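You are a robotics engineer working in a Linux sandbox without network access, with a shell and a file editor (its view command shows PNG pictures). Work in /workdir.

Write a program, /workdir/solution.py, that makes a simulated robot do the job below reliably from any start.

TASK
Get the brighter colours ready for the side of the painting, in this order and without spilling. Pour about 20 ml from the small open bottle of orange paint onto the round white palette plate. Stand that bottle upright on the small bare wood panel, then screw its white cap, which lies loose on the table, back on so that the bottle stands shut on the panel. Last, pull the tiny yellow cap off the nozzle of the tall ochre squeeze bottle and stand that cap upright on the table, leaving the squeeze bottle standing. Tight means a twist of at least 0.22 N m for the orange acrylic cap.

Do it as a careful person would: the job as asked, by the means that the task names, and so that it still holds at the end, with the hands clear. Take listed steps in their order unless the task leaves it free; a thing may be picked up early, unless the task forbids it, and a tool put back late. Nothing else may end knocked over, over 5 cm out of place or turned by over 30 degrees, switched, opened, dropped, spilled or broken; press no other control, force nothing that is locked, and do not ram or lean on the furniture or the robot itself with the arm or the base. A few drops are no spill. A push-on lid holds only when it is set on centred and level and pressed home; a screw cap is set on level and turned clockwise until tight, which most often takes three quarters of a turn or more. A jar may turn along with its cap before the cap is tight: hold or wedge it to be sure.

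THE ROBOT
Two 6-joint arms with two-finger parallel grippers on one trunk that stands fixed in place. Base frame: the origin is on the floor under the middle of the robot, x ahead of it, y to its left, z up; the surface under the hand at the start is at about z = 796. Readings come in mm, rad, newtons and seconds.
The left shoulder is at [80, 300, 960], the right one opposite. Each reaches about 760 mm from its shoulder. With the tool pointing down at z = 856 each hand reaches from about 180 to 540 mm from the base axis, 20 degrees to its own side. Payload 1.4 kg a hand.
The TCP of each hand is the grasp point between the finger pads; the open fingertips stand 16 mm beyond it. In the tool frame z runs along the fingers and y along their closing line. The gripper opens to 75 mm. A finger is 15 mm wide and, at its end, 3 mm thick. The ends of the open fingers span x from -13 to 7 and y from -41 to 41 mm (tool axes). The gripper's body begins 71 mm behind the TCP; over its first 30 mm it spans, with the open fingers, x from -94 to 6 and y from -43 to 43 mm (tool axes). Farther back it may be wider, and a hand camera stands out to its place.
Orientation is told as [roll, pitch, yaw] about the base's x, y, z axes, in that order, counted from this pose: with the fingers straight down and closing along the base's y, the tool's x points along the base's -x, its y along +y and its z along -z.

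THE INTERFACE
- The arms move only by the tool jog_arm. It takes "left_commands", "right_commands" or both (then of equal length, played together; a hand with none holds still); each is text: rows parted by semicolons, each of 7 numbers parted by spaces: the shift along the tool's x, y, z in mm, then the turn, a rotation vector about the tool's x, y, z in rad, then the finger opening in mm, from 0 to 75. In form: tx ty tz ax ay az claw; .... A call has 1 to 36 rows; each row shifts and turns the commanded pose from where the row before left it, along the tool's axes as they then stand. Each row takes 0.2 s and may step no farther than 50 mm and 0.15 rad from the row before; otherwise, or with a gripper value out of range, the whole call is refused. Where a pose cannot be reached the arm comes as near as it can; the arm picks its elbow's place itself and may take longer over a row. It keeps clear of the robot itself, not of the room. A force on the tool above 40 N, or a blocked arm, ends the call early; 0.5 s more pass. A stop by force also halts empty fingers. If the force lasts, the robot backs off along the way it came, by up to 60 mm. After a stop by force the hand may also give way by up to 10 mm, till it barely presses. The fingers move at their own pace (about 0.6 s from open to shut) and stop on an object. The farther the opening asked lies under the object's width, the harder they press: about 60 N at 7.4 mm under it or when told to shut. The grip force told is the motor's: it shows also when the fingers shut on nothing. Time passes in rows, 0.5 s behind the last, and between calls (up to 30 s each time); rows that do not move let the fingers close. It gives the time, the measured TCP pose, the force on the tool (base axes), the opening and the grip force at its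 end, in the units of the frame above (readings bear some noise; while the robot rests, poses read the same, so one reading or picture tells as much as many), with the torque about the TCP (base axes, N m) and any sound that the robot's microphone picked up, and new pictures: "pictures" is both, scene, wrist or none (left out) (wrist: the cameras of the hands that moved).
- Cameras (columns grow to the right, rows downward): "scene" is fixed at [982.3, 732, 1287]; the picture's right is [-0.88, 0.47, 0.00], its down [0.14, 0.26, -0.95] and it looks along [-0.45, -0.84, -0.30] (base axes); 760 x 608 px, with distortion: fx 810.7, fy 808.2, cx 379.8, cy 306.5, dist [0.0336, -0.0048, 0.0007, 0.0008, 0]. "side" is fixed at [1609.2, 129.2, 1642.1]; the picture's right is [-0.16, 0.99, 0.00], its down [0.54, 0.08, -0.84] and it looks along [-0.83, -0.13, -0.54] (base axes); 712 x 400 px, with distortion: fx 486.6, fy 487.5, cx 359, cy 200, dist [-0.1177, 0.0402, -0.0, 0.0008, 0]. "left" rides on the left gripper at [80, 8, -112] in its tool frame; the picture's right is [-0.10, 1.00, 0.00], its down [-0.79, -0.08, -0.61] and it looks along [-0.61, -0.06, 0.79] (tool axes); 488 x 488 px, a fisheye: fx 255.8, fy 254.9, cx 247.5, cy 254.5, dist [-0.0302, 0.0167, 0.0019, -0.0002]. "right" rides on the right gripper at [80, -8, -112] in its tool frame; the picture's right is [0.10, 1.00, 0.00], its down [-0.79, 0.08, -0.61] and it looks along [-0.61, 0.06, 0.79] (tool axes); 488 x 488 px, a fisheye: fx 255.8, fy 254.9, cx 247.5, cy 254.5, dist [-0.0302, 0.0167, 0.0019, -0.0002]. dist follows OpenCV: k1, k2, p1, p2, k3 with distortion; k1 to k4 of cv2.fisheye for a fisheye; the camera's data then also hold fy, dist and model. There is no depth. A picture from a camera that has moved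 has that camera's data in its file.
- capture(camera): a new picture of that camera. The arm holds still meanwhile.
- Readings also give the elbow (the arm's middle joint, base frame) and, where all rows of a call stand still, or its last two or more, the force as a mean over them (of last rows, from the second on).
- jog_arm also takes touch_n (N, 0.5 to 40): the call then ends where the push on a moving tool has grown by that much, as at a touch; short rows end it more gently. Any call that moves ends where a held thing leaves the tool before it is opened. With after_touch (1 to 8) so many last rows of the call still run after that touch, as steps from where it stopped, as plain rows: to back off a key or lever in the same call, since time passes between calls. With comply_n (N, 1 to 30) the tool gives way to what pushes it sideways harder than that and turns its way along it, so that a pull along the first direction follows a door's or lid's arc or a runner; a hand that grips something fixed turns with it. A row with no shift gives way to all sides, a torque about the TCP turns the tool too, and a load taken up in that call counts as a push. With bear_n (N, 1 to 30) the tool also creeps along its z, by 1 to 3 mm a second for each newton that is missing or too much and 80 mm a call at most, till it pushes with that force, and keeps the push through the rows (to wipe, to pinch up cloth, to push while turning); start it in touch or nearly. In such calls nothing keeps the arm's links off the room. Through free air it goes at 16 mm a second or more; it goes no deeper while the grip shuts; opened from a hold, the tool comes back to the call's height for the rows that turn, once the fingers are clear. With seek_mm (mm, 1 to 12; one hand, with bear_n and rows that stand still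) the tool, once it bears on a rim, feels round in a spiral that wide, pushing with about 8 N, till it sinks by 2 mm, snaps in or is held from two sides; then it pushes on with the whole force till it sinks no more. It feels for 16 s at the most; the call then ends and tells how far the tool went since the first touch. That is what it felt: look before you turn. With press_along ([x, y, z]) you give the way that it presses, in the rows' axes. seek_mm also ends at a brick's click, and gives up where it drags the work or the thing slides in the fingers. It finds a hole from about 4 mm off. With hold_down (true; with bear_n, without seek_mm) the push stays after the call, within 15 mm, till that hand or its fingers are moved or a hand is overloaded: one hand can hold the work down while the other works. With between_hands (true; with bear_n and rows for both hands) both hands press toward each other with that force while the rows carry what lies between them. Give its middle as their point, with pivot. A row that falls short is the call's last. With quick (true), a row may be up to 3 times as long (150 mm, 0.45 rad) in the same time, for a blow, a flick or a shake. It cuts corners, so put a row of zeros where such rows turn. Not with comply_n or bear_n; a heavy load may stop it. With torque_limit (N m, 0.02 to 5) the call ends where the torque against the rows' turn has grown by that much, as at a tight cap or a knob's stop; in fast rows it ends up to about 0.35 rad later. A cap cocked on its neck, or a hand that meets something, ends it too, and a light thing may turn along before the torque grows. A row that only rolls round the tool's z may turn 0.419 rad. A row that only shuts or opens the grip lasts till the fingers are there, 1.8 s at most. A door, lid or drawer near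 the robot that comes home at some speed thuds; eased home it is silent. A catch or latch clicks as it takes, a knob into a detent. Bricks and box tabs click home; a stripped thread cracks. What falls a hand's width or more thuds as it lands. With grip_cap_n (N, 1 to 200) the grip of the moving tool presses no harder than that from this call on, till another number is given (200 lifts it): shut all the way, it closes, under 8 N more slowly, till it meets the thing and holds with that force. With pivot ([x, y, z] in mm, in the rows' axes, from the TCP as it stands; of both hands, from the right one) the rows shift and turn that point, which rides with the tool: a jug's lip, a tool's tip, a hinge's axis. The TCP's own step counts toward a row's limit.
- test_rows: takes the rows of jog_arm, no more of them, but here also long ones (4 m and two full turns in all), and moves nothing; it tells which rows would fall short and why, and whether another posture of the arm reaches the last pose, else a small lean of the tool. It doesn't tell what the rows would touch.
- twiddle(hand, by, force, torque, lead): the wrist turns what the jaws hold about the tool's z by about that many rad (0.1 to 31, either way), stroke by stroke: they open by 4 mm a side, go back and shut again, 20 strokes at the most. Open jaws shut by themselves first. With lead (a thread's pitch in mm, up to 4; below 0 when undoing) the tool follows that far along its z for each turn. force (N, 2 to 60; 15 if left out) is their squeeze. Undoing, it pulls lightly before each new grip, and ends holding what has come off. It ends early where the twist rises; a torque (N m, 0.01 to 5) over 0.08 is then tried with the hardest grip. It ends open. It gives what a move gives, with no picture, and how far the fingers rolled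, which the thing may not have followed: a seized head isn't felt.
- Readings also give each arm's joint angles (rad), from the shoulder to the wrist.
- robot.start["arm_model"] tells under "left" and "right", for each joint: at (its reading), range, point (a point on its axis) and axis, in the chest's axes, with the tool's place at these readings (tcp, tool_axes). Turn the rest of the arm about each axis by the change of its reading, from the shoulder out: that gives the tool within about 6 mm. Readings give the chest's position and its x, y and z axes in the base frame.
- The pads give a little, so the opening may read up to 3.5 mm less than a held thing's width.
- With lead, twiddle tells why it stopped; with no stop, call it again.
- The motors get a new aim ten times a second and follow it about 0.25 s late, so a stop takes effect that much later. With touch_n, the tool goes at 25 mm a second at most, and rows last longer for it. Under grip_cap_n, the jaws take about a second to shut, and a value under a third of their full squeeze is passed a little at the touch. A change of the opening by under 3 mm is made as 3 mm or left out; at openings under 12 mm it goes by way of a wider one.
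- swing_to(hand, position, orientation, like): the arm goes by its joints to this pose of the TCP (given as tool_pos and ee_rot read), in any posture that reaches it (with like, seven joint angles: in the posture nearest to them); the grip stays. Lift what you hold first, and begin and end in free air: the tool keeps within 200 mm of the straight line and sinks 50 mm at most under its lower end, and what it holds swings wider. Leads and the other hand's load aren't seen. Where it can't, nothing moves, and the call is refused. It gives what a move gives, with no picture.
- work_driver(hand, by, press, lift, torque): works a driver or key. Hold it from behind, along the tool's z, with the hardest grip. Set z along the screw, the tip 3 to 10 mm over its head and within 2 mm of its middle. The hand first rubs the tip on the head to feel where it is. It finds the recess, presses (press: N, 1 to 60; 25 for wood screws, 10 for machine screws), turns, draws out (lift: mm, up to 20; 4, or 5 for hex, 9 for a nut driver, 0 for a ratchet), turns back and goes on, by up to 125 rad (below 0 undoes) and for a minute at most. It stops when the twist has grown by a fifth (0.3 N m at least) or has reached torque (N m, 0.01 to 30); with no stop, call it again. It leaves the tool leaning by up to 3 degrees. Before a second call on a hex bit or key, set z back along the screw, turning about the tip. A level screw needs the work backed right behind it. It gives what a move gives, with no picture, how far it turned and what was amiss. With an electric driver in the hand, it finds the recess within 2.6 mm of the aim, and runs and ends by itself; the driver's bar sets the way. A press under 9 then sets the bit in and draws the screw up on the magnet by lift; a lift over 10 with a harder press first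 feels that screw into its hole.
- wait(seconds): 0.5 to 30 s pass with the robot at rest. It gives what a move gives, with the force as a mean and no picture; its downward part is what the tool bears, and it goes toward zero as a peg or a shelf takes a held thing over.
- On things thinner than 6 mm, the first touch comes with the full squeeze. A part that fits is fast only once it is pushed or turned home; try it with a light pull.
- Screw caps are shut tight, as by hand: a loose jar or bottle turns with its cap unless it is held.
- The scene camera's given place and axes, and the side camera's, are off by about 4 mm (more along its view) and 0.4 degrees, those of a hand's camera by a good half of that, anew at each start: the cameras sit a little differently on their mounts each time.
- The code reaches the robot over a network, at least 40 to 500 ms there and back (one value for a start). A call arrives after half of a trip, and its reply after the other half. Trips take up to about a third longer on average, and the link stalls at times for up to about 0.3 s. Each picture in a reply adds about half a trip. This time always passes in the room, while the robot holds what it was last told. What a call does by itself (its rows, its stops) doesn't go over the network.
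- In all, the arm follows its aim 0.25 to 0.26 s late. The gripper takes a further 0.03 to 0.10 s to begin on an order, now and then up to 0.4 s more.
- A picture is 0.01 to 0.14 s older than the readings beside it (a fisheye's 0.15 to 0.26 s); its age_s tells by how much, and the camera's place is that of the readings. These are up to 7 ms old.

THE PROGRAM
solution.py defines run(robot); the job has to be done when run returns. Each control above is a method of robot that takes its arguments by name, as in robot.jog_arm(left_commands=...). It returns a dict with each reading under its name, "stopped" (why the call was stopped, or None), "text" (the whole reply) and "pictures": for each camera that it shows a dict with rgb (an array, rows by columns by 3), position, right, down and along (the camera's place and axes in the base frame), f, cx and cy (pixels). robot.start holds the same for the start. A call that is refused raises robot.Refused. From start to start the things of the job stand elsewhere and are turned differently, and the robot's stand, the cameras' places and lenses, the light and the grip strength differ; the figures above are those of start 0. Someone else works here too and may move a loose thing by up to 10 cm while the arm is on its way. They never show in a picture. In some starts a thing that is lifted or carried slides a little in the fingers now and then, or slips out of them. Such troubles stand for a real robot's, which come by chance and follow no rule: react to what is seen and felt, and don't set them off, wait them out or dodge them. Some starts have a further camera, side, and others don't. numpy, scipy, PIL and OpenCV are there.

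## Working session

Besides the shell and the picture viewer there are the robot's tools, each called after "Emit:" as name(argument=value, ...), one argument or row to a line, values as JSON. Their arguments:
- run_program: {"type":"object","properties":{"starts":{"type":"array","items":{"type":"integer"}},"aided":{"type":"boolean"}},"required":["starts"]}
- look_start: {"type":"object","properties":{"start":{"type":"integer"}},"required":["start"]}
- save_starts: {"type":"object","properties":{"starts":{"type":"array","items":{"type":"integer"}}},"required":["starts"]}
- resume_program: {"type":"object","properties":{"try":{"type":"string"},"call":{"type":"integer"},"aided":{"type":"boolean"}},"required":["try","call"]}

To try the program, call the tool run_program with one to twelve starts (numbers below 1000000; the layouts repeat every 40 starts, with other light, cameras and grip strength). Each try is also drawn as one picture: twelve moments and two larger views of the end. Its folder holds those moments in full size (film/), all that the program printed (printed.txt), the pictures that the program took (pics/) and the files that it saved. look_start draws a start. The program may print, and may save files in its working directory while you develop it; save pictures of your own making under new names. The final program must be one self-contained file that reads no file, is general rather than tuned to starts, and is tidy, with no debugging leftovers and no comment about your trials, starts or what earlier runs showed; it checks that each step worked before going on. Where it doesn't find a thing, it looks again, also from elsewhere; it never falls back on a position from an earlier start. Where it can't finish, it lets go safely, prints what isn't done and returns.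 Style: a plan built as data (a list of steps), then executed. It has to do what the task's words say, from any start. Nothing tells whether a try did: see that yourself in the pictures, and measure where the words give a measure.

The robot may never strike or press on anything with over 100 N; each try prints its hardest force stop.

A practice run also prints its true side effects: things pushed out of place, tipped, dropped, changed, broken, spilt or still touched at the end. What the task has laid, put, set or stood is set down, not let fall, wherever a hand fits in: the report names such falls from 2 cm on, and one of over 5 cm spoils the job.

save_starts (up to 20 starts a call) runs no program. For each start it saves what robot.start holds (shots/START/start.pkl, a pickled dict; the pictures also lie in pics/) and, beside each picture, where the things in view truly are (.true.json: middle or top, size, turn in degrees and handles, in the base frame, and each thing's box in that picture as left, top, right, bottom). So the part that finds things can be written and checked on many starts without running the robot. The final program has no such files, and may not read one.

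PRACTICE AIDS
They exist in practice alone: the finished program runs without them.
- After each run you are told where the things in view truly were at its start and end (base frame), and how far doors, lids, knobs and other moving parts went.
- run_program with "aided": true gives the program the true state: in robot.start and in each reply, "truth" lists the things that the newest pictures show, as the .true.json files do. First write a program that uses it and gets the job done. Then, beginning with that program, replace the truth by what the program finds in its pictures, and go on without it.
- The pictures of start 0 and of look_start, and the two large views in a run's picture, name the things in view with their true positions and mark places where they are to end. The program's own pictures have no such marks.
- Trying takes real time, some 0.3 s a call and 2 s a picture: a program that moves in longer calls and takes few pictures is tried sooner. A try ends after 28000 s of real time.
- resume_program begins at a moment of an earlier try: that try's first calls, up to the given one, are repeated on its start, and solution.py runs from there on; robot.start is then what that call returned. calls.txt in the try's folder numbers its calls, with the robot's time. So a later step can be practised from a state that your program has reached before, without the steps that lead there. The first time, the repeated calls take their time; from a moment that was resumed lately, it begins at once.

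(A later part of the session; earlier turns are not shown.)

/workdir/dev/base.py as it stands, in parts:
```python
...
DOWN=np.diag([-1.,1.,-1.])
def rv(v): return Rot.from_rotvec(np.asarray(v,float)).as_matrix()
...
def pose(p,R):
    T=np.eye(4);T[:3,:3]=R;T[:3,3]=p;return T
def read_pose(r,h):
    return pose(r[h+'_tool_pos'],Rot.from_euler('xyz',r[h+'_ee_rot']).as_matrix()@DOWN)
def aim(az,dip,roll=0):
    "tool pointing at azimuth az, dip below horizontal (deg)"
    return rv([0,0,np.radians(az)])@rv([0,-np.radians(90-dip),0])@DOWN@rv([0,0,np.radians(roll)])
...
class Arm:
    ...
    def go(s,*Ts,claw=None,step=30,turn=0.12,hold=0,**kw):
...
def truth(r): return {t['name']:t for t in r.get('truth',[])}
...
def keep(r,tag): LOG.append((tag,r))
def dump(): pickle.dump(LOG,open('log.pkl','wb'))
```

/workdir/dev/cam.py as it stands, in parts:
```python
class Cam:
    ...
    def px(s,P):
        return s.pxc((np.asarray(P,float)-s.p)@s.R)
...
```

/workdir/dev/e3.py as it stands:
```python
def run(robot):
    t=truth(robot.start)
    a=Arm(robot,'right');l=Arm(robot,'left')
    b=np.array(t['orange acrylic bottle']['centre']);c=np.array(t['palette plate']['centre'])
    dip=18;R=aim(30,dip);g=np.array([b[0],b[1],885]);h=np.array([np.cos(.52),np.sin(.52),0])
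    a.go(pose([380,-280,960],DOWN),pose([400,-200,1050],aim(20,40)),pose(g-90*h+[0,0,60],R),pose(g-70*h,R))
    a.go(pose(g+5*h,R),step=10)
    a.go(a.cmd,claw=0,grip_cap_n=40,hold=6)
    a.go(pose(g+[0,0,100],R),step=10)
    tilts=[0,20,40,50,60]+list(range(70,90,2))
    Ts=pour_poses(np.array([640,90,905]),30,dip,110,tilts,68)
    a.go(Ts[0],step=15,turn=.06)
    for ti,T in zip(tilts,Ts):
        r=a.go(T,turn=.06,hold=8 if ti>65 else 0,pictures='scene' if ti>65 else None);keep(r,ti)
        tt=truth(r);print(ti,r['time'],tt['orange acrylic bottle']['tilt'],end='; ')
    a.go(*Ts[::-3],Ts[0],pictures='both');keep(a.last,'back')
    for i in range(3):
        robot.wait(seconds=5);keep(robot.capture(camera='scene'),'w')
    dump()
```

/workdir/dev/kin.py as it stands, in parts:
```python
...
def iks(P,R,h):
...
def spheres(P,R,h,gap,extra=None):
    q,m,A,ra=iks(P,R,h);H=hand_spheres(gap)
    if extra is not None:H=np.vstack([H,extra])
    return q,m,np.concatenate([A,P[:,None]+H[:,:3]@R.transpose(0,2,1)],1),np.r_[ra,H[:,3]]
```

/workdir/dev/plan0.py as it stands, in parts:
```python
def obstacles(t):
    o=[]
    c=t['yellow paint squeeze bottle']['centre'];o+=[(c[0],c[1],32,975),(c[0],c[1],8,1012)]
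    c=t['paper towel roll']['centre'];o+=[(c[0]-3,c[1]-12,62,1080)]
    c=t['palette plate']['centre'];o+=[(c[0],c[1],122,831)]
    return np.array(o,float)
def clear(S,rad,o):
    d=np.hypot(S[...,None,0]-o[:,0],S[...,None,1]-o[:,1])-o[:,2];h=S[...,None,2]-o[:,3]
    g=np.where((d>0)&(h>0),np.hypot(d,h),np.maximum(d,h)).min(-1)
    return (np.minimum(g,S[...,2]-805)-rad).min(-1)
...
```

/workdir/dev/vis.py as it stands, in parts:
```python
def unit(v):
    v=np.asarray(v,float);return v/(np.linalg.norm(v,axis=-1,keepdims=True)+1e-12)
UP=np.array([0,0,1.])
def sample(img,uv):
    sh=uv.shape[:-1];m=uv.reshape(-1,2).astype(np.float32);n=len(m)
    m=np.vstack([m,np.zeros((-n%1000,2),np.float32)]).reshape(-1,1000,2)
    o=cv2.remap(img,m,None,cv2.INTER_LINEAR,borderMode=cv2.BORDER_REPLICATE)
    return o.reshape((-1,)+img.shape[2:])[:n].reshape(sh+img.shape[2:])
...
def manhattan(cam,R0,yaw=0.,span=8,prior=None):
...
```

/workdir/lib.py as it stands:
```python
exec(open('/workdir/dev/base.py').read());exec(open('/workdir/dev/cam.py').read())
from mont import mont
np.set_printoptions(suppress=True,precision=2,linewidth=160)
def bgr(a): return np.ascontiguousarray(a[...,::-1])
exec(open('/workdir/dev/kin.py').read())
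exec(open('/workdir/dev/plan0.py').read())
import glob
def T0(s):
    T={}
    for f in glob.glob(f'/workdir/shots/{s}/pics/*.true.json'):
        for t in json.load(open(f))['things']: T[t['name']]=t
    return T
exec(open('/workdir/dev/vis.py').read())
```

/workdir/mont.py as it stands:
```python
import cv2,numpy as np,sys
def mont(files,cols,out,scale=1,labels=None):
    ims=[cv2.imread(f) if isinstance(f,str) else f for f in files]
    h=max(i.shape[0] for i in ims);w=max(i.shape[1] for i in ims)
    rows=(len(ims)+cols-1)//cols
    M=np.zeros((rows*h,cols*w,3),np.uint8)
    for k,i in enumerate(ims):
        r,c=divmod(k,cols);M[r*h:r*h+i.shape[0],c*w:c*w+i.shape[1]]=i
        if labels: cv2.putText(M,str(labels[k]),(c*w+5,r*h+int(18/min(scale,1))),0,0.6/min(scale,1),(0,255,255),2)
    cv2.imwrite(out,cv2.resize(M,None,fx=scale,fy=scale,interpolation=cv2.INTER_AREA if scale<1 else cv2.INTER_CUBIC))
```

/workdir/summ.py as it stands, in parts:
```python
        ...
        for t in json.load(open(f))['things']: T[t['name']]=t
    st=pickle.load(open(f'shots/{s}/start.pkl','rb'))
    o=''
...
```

View /workdir/v/a.png

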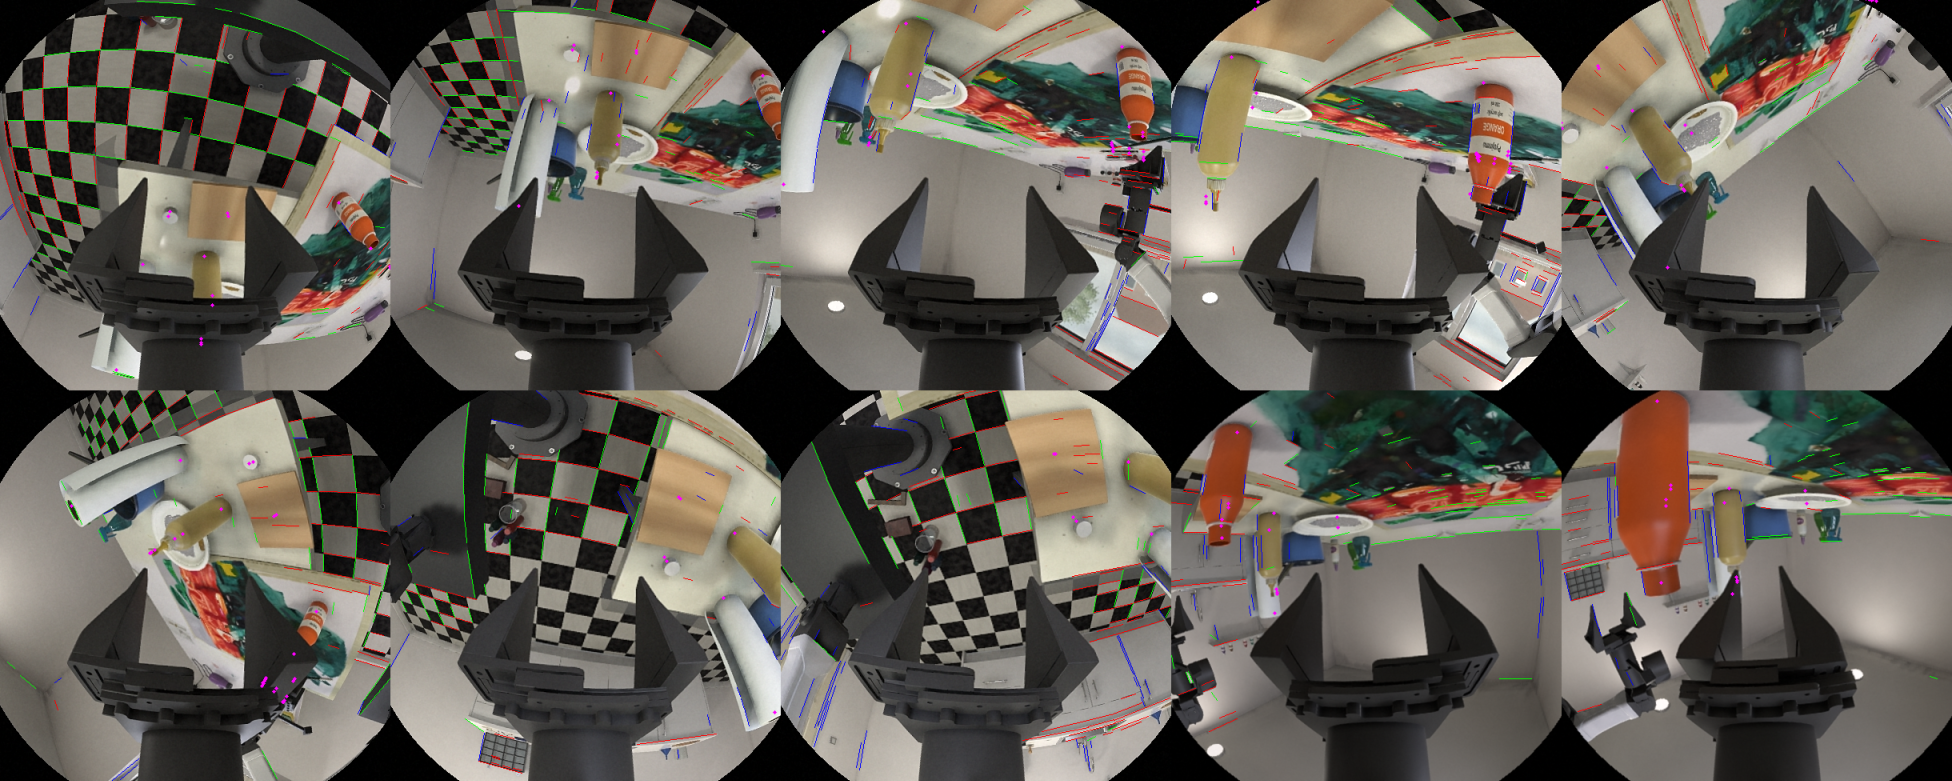

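```bash
cd /workdir; python3 - <<'E'
from lib import *
# unwarp objects to (radius,height) charts in the best scene views
ims=[]
for name,H,R,sel in [('orange acrylic bottle',140,30,[29,17,25]),('yellow paint squeeze bottle',216,36,[32,25,36])]:
  for s in sel:
    r=pickle.load(open(f'shots/{s}/start.pkl','rb'));c=Cam(r['pictures']['scene']);t=T0(s)[name]
    foot=np.array([*t['centre'][:2],t['foot_top_z'][0]]);side=unit(np.cross(UP,c.p-foot))
    k=4.6 if H>200 else 7
    hh,rr=np.mgrid[H:-8:-1/k,-R-5:R+5:1/k]
    im=bgr(sample(c.rgb,c.px(foot+hh[...,None]*UP+rr[...,None]*side)))
    for h in range(0,H,10):
        y=int((H-h)*k);cv2.line(im,(0,y),(12,y),(0,255,255),1);cv2.putText(im,str(h),(14,y+4),0,.4,(0,255,255),1)
    ims.append(im);print(s,np.degrees(np.arctan2(c.p[2]-900,np.linalg.norm((c.p-foot)[:2]))))
ims=[np.pad(i,((0,1040-i.shape[0]),(0,0),(0,0))) for i in ims]
cv2.imwrite('v/a.png',np.hstack([ims[0][:,70:-70],ims[2][:,70:-70],ims[3],ims[4]]))
E
```

```text
29 23.991314002169386
17 27.922542256137838
25 23.841287882841222
32 20.012870066597518
25 26.710102870590898
36 23.97693856423595
```

View /workdir/v/a.png

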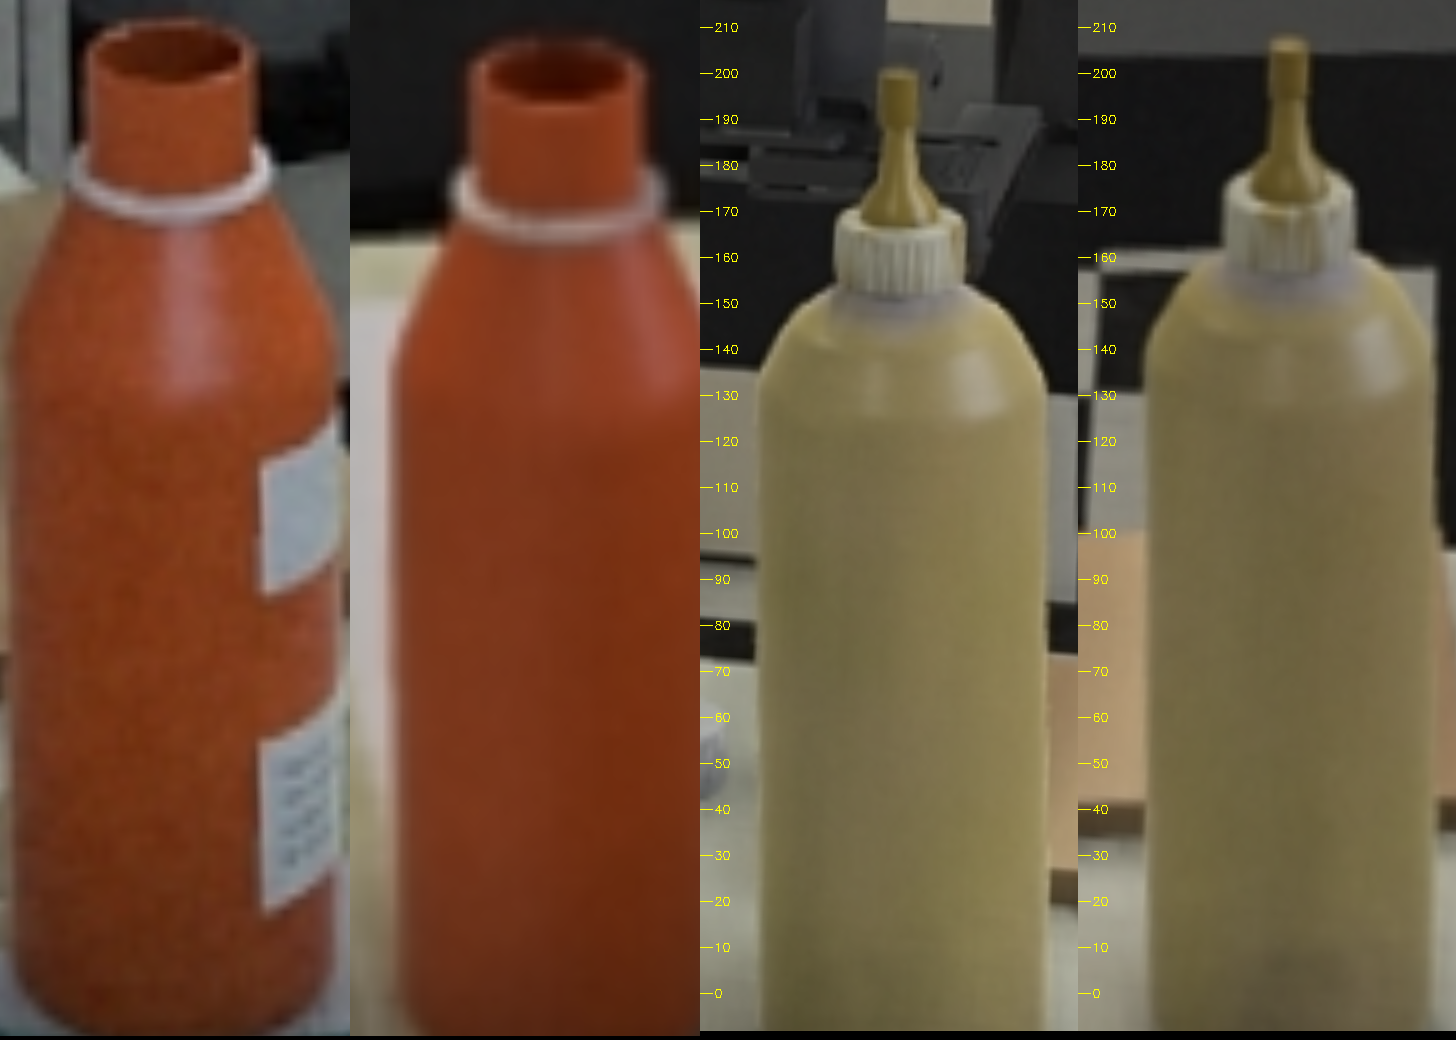

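```bash
cd /workdir; python3 - <<'E'
from lib import *
def wb(rgb):
    f=cv2.blur(rgb,(5,5)).reshape(-1,3)[::7].astype(float)+1
    f=f[(f.min(1)>70)&(f.max(1)<245)];l=np.log(f);l-=l.mean(1,keepdims=True)
    m=np.zeros(3)
    for s in (.15,.08,.06): m=np.median(l[np.abs(l-m).max(1)<s],0)
    return np.exp(-m)
D={}
for s in range(40):
    r=pickle.load(open(f'shots/{s}/start.pkl','rb'));t=T0(s)
    for cam in ['scene','side']:
        c=Cam(r['pictures'][cam]);g=wb(c.rgb);im=cv2.blur(c.rgb,(3,3)).astype(np.float32)*g.astype(np.float32)
        D.setdefault('wb',[]).append(g)
        for n,dz,off in [('orange acrylic bottle',30,0),('yellow paint squeeze bottle',0,0),('bare wood panel',5,0),('palette plate',5,95),('orange acrylic cap',8,0),('orange acrylic cap',-8,-40),('paper towel roll',60,0),('nozzle cap',0,0)]:
            p=np.array(t[n]['centre'])+[0,off,dz];v=sample(im,c.px(p[None]))[0]
            hsv=cv2.cvtColor(v[None,None]/255,cv2.COLOR_RGB2HSV)[0,0]
            D.setdefault(n+str(off),[]).append([*hsv,*np.log((v[:2]+3)/(v[1:]+3))])
for k,v in D.items(): print(k,*np.percentile(np.array(v),[3,20,50,80,97],axis=0).T)
E
```

```text
wb [0.94 0.96 0.98 1.   1.01] [0.98 0.99 0.99 1.   1.  ] [1.   1.01 1.03 1.04 1.06]
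orange acrylic bottle0 [ 7.18 11.17 14.63 15.64 16.39] [0.42 0.54 0.64 0.75 0.77] [0.48 0.53 0.58 0.62 0.68] [0.42 0.57 0.67 0.77 0.81] [0.1  0.19 0.36 0.53 0.61]
yellow paint squeeze bottle0 [43.87 45.37 46.7  48.37 50.41] [0.32 0.34 0.35 0.37 0.4 ] [0.39 0.44 0.49 0.52 0.59] [0.06 0.07 0.08 0.09 0.1 ] [0.3  0.32 0.34 0.36 0.4 ]
bare wood panel0 [27.86 32.9  34.06 34.91 36.56] [0.29 0.33 0.34 0.36 0.41] [0.46 0.51 0.58 0.66 0.75] [0.12 0.15 0.16 0.17 0.24] [0.21 0.24 0.25 0.27 0.36]
palette plate95 [ 80.29  97.91 147.93 215.02 227.26] [0.01 0.02 0.03 0.04 0.06] [0.55 0.6  0.68 0.77 0.84] [-0.03 -0.03 -0.02 -0.01 -0.01] [-0.04 -0.02  0.01  0.03  0.05]
orange acrylic cap0 [ 47.97  91.84 202.53 213.44 223.08] [0.01 0.02 0.04 0.06 0.31] [0.43 0.59 0.67 0.74 0.82] [-0.03 -0.02 -0.02 -0.01  0.05] [-0.04 -0.03 -0.01  0.03  0.3 ]
orange acrylic cap-40 [ 46.61  57.22  74.48  87.   220.11] [0.03 0.05 0.06 0.1  0.37] [0.45 0.56 0.65 0.69 0.78] [-0.05 -0.02 -0.01  0.01  0.08] [-0.08  0.04  0.06  0.07  0.37]
paper towel roll0 [209.64 216.22 218.72 220.1  222.32] [0.09 0.12 0.13 0.15 0.17] [0.53 0.63 0.75 0.83 0.89] [-0.07 -0.06 -0.05 -0.05 -0.04] [-0.11 -0.1  -0.09 -0.08 -0.04]
nozzle cap0 [ 41.3   43.83  45.54  47.21 165.65] [0.03 0.12 0.33 0.47 0.57] [0.19 0.34 0.39 0.47 0.56] [-0.02  0.03  0.08  0.12  0.14] [-0.01  0.09  0.3   0.49  0.66]
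```

```bash
cd /workdir; cat > dev/fit.py <<'E'
def ramp(x,a,b): return np.clip((x-a)/(b-a),0,1)
def band(x,a,b,c,d): return np.minimum(ramp(x,a,b),ramp(x,d,c))
def white_gain(rgb):
    f=cv2.blur(rgb,(5,5)).reshape(-1,3)[::7].astype(float)+1
    l=np.log(f[(f.min(1)>60)&(f.max(1)<245)]);l-=l.mean(1,keepdims=True);m=np.zeros(3)
    for s in (.15,.08,.06): m=np.median(l[np.abs(l-m).max(1)<s],0)
    return np.exp(-m).astype(np.float32)
def prep(c):
    c.img=c.rgb.astype(np.float32)*white_gain(c.rgb)
    hsv=cv2.cvtColor(cv2.GaussianBlur(c.img,(0,0),.8)/255,cv2.COLOR_RGB2HSV);h,s,v=hsv[...,0],hsv[...,1],hsv[...,2]
    h=np.where(h>300,h-360,h);lit=ramp(v,.06,.12)
    c.like={'orange':band(h,-2,5,22,28)*ramp(s,.3,.45)*lit,'ochre':band(h,37,41,56,64)*ramp(s,.2,.28)*lit,'wood':band(h,18,24,38,42)*band(s,.15,.23,.55,.7)*lit,
      'white':ramp(s,.22,.14)*ramp(v,.2,.35),'blue':band(h,195,205,235,250)*ramp(s,.3,.45)}
    return c
class Shape:
    def __init__(s,colour,profile,n):
        s.colour=colour;s.profile=np.array(profile,float);s.step=n
    def radius(s,h): return np.interp(h,s.profile[:,0]+np.arange(len(s.profile))*1e-4,s.profile[:,1],left=-1,right=-1)
    def outline(s,foot,axis,eye):
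        w=eye-foot;H=w@axis;e1=unit(w-H*axis);D=w@e1;e2=np.cross(axis,e1);rows=[];p=s.profile
        for (h0,r0),(h1,r1) in zip(p[:-1,:2],p[1:,:2]):
            if h1-h0<1.5: continue
            k=(r1-r0)/(h1-h0);n=max(1,int(round(np.hypot(h1-h0,r1-r0)/s.step*(2 if r0<s.profile[:,1].max()*.7 else 1))))
            for f in (np.arange(n)+.5)/n:
                h,r=h0+f*(h1-h0),r0+f*(r1-r0);c=(r+k*(H-h))/D
                if abs(c)<1: rows+=[(h,r,g*np.arccos(c),k,0) for g in (-1,1)]
        for h,r in p[:,:2]:
            n=max(12,int(2*np.pi*r/s.step*1.3));rows+=[(h,r,a,0,1) for a in (np.arange(n)+.5)*2*np.pi/n]
        h,r,a,k,ring=np.array(rows).T
        rad=np.cos(a)[:,None]*e1+np.sin(a)[:,None]*e2;P=h[:,None]*axis+r[:,None]*rad;ray=unit(P-w)
        N=np.where(ring[:,None]>0,np.cross(ray,np.cross(axis,rad)),rad-k[:,None]*axis);N=unit(N)
        N*=np.where(((N*rad).sum(1)<0)&(ring>0),-1,1)[:,None]
        rmax=p[:,1].max();t=np.linspace(-1,1,81);t=np.sign(t)*t*t*rmax*3
        def inside(off):
            X=(P+off*N)[:,None]+t[:,None]*unit(P+off*N-w)[:,None];hh=X@axis
            return (np.sqrt(np.maximum((X*X).sum(-1)-hh*hh,0))<s.radius(hh)).any(1)
        eps=max(.15,rmax*.006);keep=~inside(eps)&~inside(4*eps)
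        return P[keep],N[keep],h[keep]
    def fill(s,foot,axis,eye,n=12):
        pass
BOTTLE=Shape('orange',[(0,21.5),(3,23.7),(93,23.7),(113,14.2),(113.5,14.6),(116,14.6),(116,12.3),(133,12.3)],4)
SQUEEZE=Shape('ochre',[(0,29),(4,31.5),(140,31.5),(152,27),(160,20),(164,13),(164,14.3),(178,14.3),(178,8.5),(184,7),(191,3.8),(199,3.2),(199,4.7),(210,4.5)],6)
CAP=Shape('white',[(0,15),(16,15)],3)
def edge_profiles(c,uv,n,reach,colour,plain):
    t=np.arange(-reach-2,reach+2.01,.5);tan=n[:,::-1]*[1,-1]
    pts=uv[:,None]+t[:,None]*n[:,None]
    v=sum(sample(c.img,pts+o*tan[:,None]) for o in (-1,0,1))/3
    v=np.sqrt(v+8)*16
    g=np.zeros(v.shape[:2],np.float32);g[:,1:-1]=((v[:,2:]-v[:,:-2])**2).sum(-1)
    E=g*g/(cv2.blur(g,(13,1))+40)**2
    if colour:
        like=c.like[colour];i=sample(like,pts-2*n[:,None]);o=sample(like,pts+2.5*n[:,None])
        E*=np.where(plain[:,None],.3,.04+i*(1-.8*o))
    h,w=c.img.shape[:2];ok=(uv[:,0]>3)&(uv[:,0]<w-4)&(uv[:,1]>3)&(uv[:,1]<h-4)
    if c.fish: ok&=np.linalg.norm((uv-c.c)/c.f,axis=1)<1.04
    if getattr(c,'hidden',None) is not None: ok&=sample(c.hidden,uv)<.5
    return t,E*ok[:,None],ok
def fit_shape(c,shape,foot,axis=UP,sig_p=(30,30,30),sig_a=1e-4,start=6,hrange=None):
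    foot0=foot=np.array(foot,float);axis0=axis=unit(axis);sp=np.broadcast_to(np.array(sig_p,float),3)
    B=np.linalg.svd(axis0[None])[2][1:];tilt=np.zeros(2);mid=shape.profile[-1,0]/2
    Pi=np.diag(np.r_[1/sp**2,[1/sig_a**2]*2]);c0=cen=foot0+mid*axis0
    for sig in np.geomspace(start,.7,5):
        P,N,h=shape.outline(foot,axis,c.p)
        if hrange is not None:
            k=(h>=hrange[0])&(h<=hrange[1]);P,N,h=P[k],N[k],h[k]
        X=foot+P;uv=c.px(X);d=np.stack([(c.px(X+e*.5)-uv)*2 for e in np.eye(3)],-1)
        tg=unit(np.einsum('nij,nj->ni',d,np.cross(N,unit(X-c.p))));n=tg[:,::-1]*[1,-1]
        n*=np.sign((np.einsum('nij,nj->ni',d,N)*n).sum(1))[:,None]
        Jp=np.einsum('ni,nij->nj',n,d);J=np.hstack([Jp,(Jp@B.T)*(h-mid)[:,None]])
        plain=np.zeros(len(h),bool)
        if shape is SQUEEZE: plain=(h>158)&(h<=178)
        if shape is BOTTLE: plain=((h>13)&(h<40))|((h>56)&(h<80))|((h>113)&(h<=116))
        t,E,ok=edge_profiles(c,uv,n,int(3*sig+2),None if shape.colour=='white' else shape.colour,plain)
        x=np.zeros(5);x0=np.r_[cen-c0,tilt]
        for _ in range(6):
            W=E*np.exp(-.5*((t-(J@x)[:,None])/sig)**2);S=W.sum(1);m=(W@t)/(S+1e-9);w=S/(S+.5)/max(sig,.6)**2
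            Hm=J.T@(J*w[:,None]);x=np.linalg.solve(Hm+Pi,J.T@(w*m)-Pi@x0)
        cen=cen+x[:3];tilt=tilt+x[3:];axis=unit(axis0+tilt@B);foot=cen-mid*axis
    good=S>.6
    return dict(foot=foot,axis=axis,H=Hm,q=good.sum()/max(ok.sum(),1),n=int(good.sum()),uv=uv+n*(J@x)[:,None],good=good,res=m-J@x,h=h,scale=np.linalg.norm(Jp,axis=1))
def draw_fit(im,f,k=1,o=(0,0)):
    for u,g in zip(f['uv'],f['good']): cv2.circle(im,tuple(np.round(((u-o)*k+(k-1)/2)*16).astype(int)),14,(0,255,0) if g else (255,0,255),-1,cv2.LINE_AA,4)
def template(c,colour,feet,inner,outer):
    side=unit(np.cross(UP,c.p-feet));like=cv2.GaussianBlur(c.like[colour],(0,0),1)
    def look(pts):
        pts=np.array(pts,float);X=feet[:,None]+pts[:,:1]*UP+pts[:,1:]*side[:,None];uv=c.px(X)
        ok=(uv[...,0]>0)&(uv[...,0]<like.shape[1])&(uv[...,1]>0)&(uv[...,1]<like.shape[0])&((X-c.p)@c.R[:,2]>0)
        return sample(like,uv)*ok
    return look(inner).mean(1)-look(outer).mean(1)
def grid(z,step=8,x=(250,950),y=(-700,400)):
    g=np.mgrid[x[0]:x[1]:step,y[0]:y[1]:step].reshape(2,-1).T;return np.c_[g,np.full(len(g),z)].astype(float)
def stand_template(shape,hs):
    inner=[(h,f*shape.radius(h)) for h in hs for f in (-.7,0,.7)];top=shape.profile[-1,0]
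    outer=[(h,g*(shape.radius(max(h-8,3))+9)) for h in np.linspace(10,top,10) for g in (-1,1)]+[(top+14,0),(-30,0),(-28,10),(-28,-10)]
    return inner,outer
def find_stand(c,shape,hs,z):
    G=grid(z);s=template(c,shape.colour,G,*stand_template(shape,hs));best=None
    for _ in range(3):
        i=s.argmax();f=fit_shape(c,shape,G[i],sig_p=(30,30,10));f['s']=s[i];s[np.linalg.norm(G-G[i],axis=1)<60]=-1
        if best is None or f['q']+f['s']>best['q']+best['s']:best=f
    return best
E
echo "exec(open('/workdir/dev/fit.py').read())" >> lib.py
python3 - <<'E'
from lib import *
import time;t0=time.time()
ims=[];E={}
for s in range(40):
    r=pickle.load(open(f'shots/{s}/start.pkl','rb'));t=T0(s);o=''
    for cam in ['scene','side']:
        c=prep(Cam(r['pictures'][cam]))
        for n,sh,hs,z in [('orange acrylic bottle',BOTTLE,[6,48,84,92,100,106,124],805),('yellow paint squeeze bottle',SQUEEZE,[10,35,60,85,110,130,145],800)]:
            f=find_stand(c,sh,hs,z);e=f['foot']-[*t[n]['centre'][:2],z];E.setdefault((cam,n),[]).append([*e,f['q'],f['s']])
            if np.linalg.norm(e)>25 or f['q']<.5:print(s,cam,n,e,f['q'],f['s'])
            if cam=='scene' and s%8==1:
                u=c.px(f['foot']).astype(int);o=np.array([u[0]-40,max(u[1]-165,0)]);im=cv2.resize(bgr(c.rgb)[o[1]:o[1]+185,o[0]:o[0]+80],None,fx=3,fy=3,interpolation=cv2.INTER_CUBIC);draw_fit(im,f,3,o);ims.append(im)
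for k,v in E.items():print(k,np.median(v,0),np.median(np.abs(v-np.median(v,0)),0)*1.48)
mont(ims[:8],8,'v/a.png');print(time.time()-t0)
E
```

```text
0 side orange acrylic bottle [-23.55  -6.84 -18.58] 0.984251968503937 0.9193655
1 side orange acrylic bottle [-21.39   4.5  -13.17] 1.0 0.9696943
2 side orange acrylic bottle [-28.13  -2.03 -25.2 ] 1.0 0.9364101
3 side orange acrylic bottle [-19.54 -15.51 -32.86] 1.0 0.8768952
3 side yellow paint squeeze bottle [-12.08 -15.17 -18.65] 0.9104477611940298 0.8890084
4 scene yellow paint squeeze bottle [-19.25 -22.19  -4.13] 0.9666666666666667 0.99529773
8 scene yellow paint squeeze bottle [-18.41 -21.1   -4.31] 0.9466666666666667 0.9999616
8 side orange acrylic bottle [-13.5   14.83 -21.31] 1.0 0.90760267
8 side yellow paint squeeze bottle [-15.39  10.15 -25.76] 0.8596491228070176 0.638341
9 scene yellow paint squeeze bottle [-20.11 -24.4  -16.03] 0.9533333333333334 0.9988698
10 side orange acrylic bottle [-21.33  -0.1  -18.84] 0.9612403100775194 0.79952705
11 scene yellow paint squeeze bottle [-10.55 -40.26  -5.63] 0.8666666666666667 0.9995266
12 scene yellow paint squeeze bottle [-30.7  -35.62 -10.67] 0.9256756756756757 0.9897188
12 side orange acrylic bottle [-33.21   5.66 -24.59] 1.0 0.91859543
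12 side yellow paint squeeze bottle [-21.76  -1.01 -14.49] 0.9041095890410958 0.9009431
14 scene yellow paint squeeze bottle [-20.7  -35.8  -10.29] 0.92 0.99993026
21 side orange acrylic bottle [ -6.79 -27.22 -23.03] 0.9212598425196851 0.9097281
24 side orange acrylic bottle [  7.24  20.44 -20.09] 0.888 0.76453996
24 side yellow paint squeeze bottle [  0.92  22.07 -34.57] 0.8728813559322034 0.74761605
25 side orange acrylic bottle [-11.72 -27.04  -8.97] 0.9448818897637795 0.97784036
28 side orange acrylic bottle [-16.89  -1.2  -20.53] 1.0 0.92754036
29 side orange acrylic bottle [-24.95  -1.03 -20.81] 0.9763779527559056 0.95947224
31 side orange acrylic bottle [-10.27 -16.74 -29.96] 0.9826086956521739 0.88811743
32 side orange acrylic bottle [-16.83 -11.96 -18.73] 1.0 0.91145813
34 scene yellow paint squeeze bottle [-21.58 -22.89 -11.25] 0.9 0.998914
34 side orange acrylic bottle [-10.45  -9.21 -27.48] 0.9914529914529915 0.91014045
35 scene yellow paint squeeze bottle [-29.15 -10.95 -11.8 ] 0.9666666666666667 0.99279755
('scene', 'orange acrylic bottle') [-1.35 -1.98 -1.52  0.99  0.99] [6.36 5.62 5.15 0.01 0.  ]
('scene', 'yellow paint squeeze bottle') [-6.29 -7.18 -4.39  0.94  1.  ] [7.01 8.51 4.09 0.04 0.  ]
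('side', 'orange acrylic bottle') [ -7.82  -5.47 -14.28   0.99   0.91] [9.73 8.74 9.63 0.01 0.04]
('side', 'yellow paint squeeze bottle') [-3.6  -4.11 -5.54  0.94  0.94] [5.48 6.2  6.44 0.04 0.03]
21.9739773273468
```

View /workdir/v/a.png

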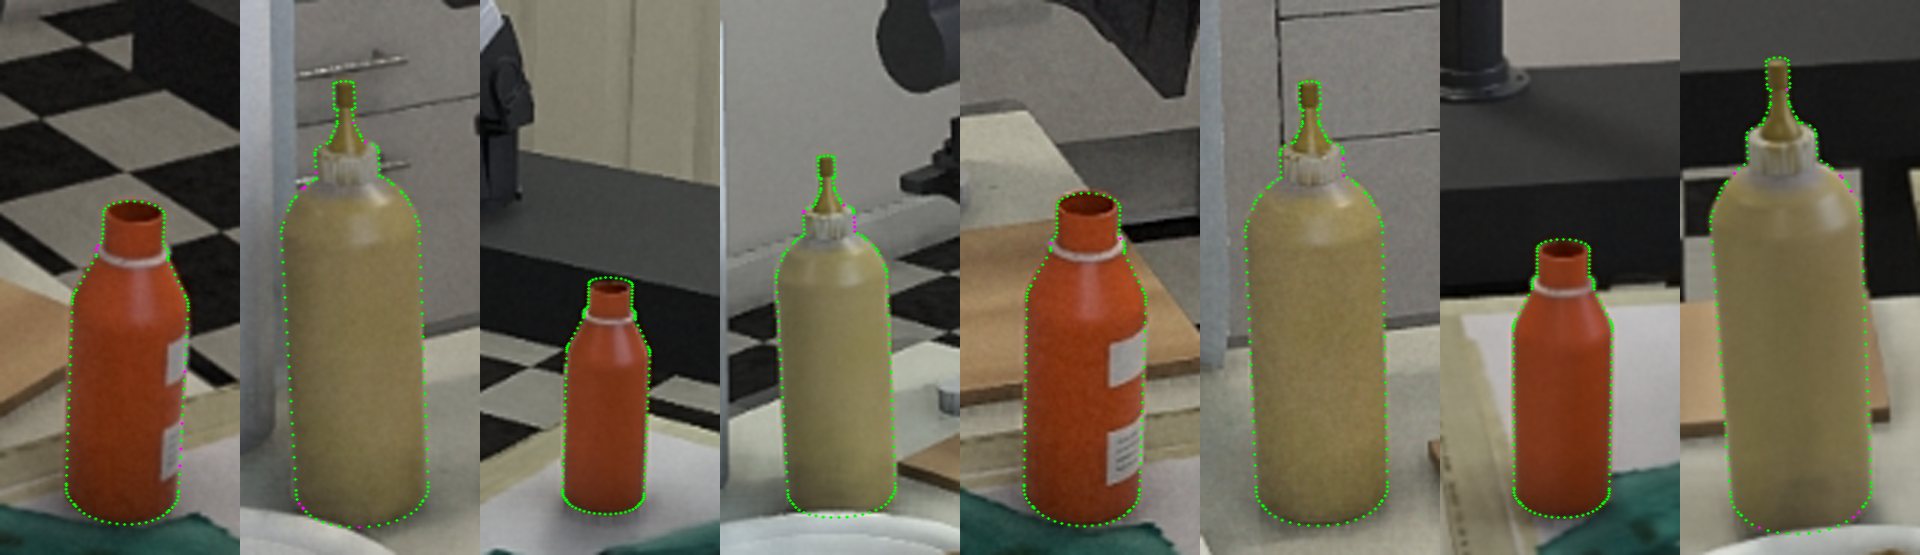

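```bash
cd /workdir; cat >> dev/kin.py <<'E'
def fks(q,h):
    s=1 if h=='left' else -1;az,q2,q3,q4,side,roll=q.T;pit=q2+q3+q4
    u=np.stack([np.cos(az),np.sin(az),0*az],1);Z=np.array([0,0,1.]);d=lambda a:np.sin(a)[:,None]*u+np.cos(a)[:,None]*Z
    W=np.array([60,300*s,960])+20*u+264*d(q2)+252.2*d(q2+q3-.2402)+74*d(pit)
    R=Rot.from_euler('ZYX',np.stack([az,pit,-side],1)).as_matrix()@Rot.from_euler('z',roll).as_matrix().reshape(-1,3,3)
    return W+R@np.array([44,0,166.3]),R
E
cat > dev/e4.py <<'E'
def run(robot):
    t=truth(robot.start);rng=np.random.default_rng(int(abs(robot.start['pictures']['scene']['position'][0])))
    b=np.array(t['orange acrylic bottle']['centre']);y=np.array(t['yellow paint squeeze bottle']['centre'])
    o=np.vstack([obstacles(t),[b[0],b[1],25,940]]);keep(robot.start,'start')
    def ok(P,R,h,c):
        q,m,S,rad=spheres(P,R,h,75);return (m>.06)&(clear(S,rad,o)>c)&(S[...,0].min(1)>90)&(S[:,10:,0].min(1)>220)
    for h,n in [('right',22),('left',14)]:
        a=Arm(robot,h);home=a.cmd.copy();T=pose(home[:3,3]+[-40,0,90],aim(0,75));a.go(T);home=T;s=1 if h=='left' else -1
        k=0
        while k<n:
            P=rng.uniform([330,-420 if s<0 else -230,860],[720,60 if s<0 else 250,1130]);R=aim(rng.uniform(-70,70),rng.uniform(5,90),rng.uniform(-110,110)*(rng.random()<.6))
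            if not ok(P[None],R[None],h,45)[0]:continue
            cp=P+R@[80,0,-112];al=R@[-.61,0,.79];dn=R@[-.79,0,-.61];vis=[]
            for c in (b,y):
                for dz in(-70,70):
                    d=unit(c+[0,0,dz]-cp);vis.append(d@al>.68 and (d@dn<-.12 or abs(d@R[:,1])>.55 and d@dn<.3))
            if sum(vis)<3 and not(sum(vis[:2])==2 and np.linalg.norm(b-cp)<250) and not(sum(vis[2:])==2 and np.linalg.norm(y-cp)<280):continue
            q0=iks(a.cmd[None,:3,3],a.cmd[None,:3,:3],h)[0][0];q1=iks(P[None],R[None],h)[0][0]
            Ps,Rs=fks(np.linspace(q0,q1,20),h)
            if not ok(Ps,Rs,h,35).all():continue
            r=a.go(*[pose(p,r) for p,r in zip(Ps[1:],Rs[1:])],hold=3,pictures='wrist');r['cmd']=a.cmd;keep(r,h);k+=1
            if r['stopped']:break
        if h=='right':
            q0=iks(a.cmd[None,:3,3],a.cmd[None,:3,:3],h)[0][0];q1=np.array([0,-.7,1.7,1.,0,0]);Ps,Rs=fks(np.linspace(q0,q1,20),h);a.go(*[pose(p,r) for p,r in zip(Ps[1:],Rs[1:])])
    dump()
E
cat dev/base.py dev/vis.py dev/kin.py dev/plan0.py dev/e4.py > solution.py; python3 - <<'E'
from lib import *
q=np.array([[.3,.2,1.9,.3,.4,-.7]]);print(iks(*fks(q,'right'),'right')[0])
E
```

```text
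[[ 0.3  0.2  1.9  0.3  0.4 -0.7]]
```

Emit:
run_program(
  starts=[32,1,12,7],
  aided=true,
)

```text
start 32: the simulator could not run this start; take another

start 1: the simulator could not run this start; take another

start 12: the simulator could not run this start; take another

start 7: the simulator could not run this start; take another
```

```bash
cd /workdir; ls -la runs runs/00[6-9]* 2>/dev/null | head -40; df -h . | tail -1; free -m
```

```text
runs:
total 36
drwxr-xr-x 9 agent agent 4096 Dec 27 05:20 .
drwxr-xr-x 8 agent agent 4096 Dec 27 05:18 ..
drwxr-xr-x 4 agent agent 4096 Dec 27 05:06 003_start32
drwxr-xr-x 4 agent agent 4096 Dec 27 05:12 004_start1
drwxr-xr-x 4 agent agent 4096 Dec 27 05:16 005_start1
drwxr-xr-x 4 agent agent 4096 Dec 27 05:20 006_start1
drwxr-xr-x 4 agent agent 4096 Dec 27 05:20 006_start12
drwxr-xr-x 4 agent agent 4096 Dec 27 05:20 006_start32
drwxr-xr-x 4 agent agent 4096 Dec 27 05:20 006_start7

runs/006_start1:
total 28
drwxr-xr-x 4 agent agent  4096 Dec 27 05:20 .
drwxr-xr-x 9 agent agent  4096 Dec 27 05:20 ..
drwxr-xr-x 2 agent agent  4096 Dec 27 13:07 .link
drwxr-xr-x 2 agent agent  4096 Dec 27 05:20 pics
-rw-r--r-- 1 agent agent     0 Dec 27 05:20 printed.txt
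-rw-r--r-- 1 agent agent 10663 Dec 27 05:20 solution.py

runs/006_start12:
total 28
drwxr-xr-x 4 agent agent  4096 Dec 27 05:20 .
drwxr-xr-x 9 agent agent  4096 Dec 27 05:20 ..
drwxr-xr-x 2 agent agent  4096 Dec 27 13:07 .link
drwxr-xr-x 2 agent agent  4096 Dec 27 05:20 pics
-rw-r--r-- 1 agent agent     0 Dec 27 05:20 printed.txt
-rw-r--r-- 1 agent agent 10663 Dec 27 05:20 solution.py

runs/006_start32:
total 28
drwxr-xr-x 4 agent agent  4096 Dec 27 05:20 .
drwxr-xr-x 9 agent agent  4096 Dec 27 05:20 ..
drwxr-xr-x 2 agent agent  4096 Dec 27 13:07 .link
drwxr-xr-x 2 agent agent  4096 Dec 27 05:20 pics
-rw-r--r-- 1 agent agent     0 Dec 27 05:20 printed.txt
-rw-r--r-- 1 agent agent 10663 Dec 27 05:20 solution.py

runs/006_start7:
/dev/vda        252G  1.8G   80G   3% /
               total        used        free      shared  buff/cache   available
Mem:            3984         289        3526          13         386        3695
Swap:              0           0           0
```

```bash
cd /workdir; ls runs/006_start1/pics
cat > dev/dog.py <<'E'
import threading as _th, os as _os, sys as _sys, faulthandler as _fh
_run=run
def run(robot,_limit=1500):
    def bark():
        print('WATCHDOG',flush=True);_fh.dump_traceback(file=_sys.__stderr__);_os._exit(3)
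    tm=_th.Timer(_limit,bark);tm.daemon=True;tm.start()
    try: _run(robot)
    finally: tm.cancel()
E
python3 - <<'E'
from lib import *
for s in (32,1):
    r=pickle.load(open(f'shots/{s}/start.pkl','rb'));t=T0(s);b=t['orange acrylic bottle']['centre'];o=np.vstack([obstacles(t),[b[0],b[1],25,940]])
    T=pose(np.array(r['right_tool_pos'])+[-40,0,90],aim(0,75));q,m,S,rad=spheres(T[None,:3,3],T[None,:3,:3],'right',75)
    print(m,clear(S,rad,o),S[...,0].min(),S[:,10:,0].min())
E
```

```text
000_left.json
000_left.png
000_right.json
000_right.png
000_scene.json
000_scene.png
000_side.json
000_side.png
[0.49] [152.87] 82.43015196206413 244.28973161704266
[0.49] [148.91] 82.1093951158987 243.4897316170427
```

```bash
cd /workdir; sed -i 's/&(S\[...,0\].min(1)>90)//; s/        while k<n:/        for _ in range(30000):\n            if k>=n:break/' dev/e4.py
cat > fake.py <<'E'
import sys,time,pickle
from lib import *
class Fake:
    class Refused(Exception):pass
    def __init__(s,n):
        s.start=pickle.load(open(f'/workdir/shots/{n}/start.pkl','rb'));s.start['truth']=list(T0(n).values());s.T={h:read_pose(s.start,h) for h in('left','right')};s.n=0;s.r=dict(s.start)
    def jog_arm(s,**k):
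        s.n+=1
        for h in s.T:
            for row in k.get(h+'_commands','').split(';'):
                if row.strip():
                    v=np.array(row.split(),float);s.T[h]=s.T[h]@pose(v[:3],rv(v[3:6]));s.r[h+'_finger_gap']=v[6]
            s.r[h+'_tool_pos']=list(s.T[h][:3,3]);s.r[h+'_ee_rot']=list(Rot.from_matrix(s.T[h][:3,:3]@DOWN).as_euler('xyz'))
        return dict(s.r)
    def __getattr__(s,k): return lambda **kw:dict(s.r)
if __name__=='__main__':
    g={};exec(open('/workdir/solution.py').read(),g);g['dump']=lambda:None
    for n in sys.argv[1:]:
        t=time.time();f=Fake(int(n));g['run'](f);print(n,'calls',f.n,time.time()-t)
E
cat dev/base.py dev/vis.py dev/kin.py dev/plan0.py dev/e4.py dev/dog.py > solution.py; timeout 200 python3 fake.py 32 1 12 7
```

```text
32 calls 39 0.5328166484832764
1 calls 40 0.39667487144470215
12 calls 39 0.3401627540588379
7 calls 40 0.4041609764099121
```

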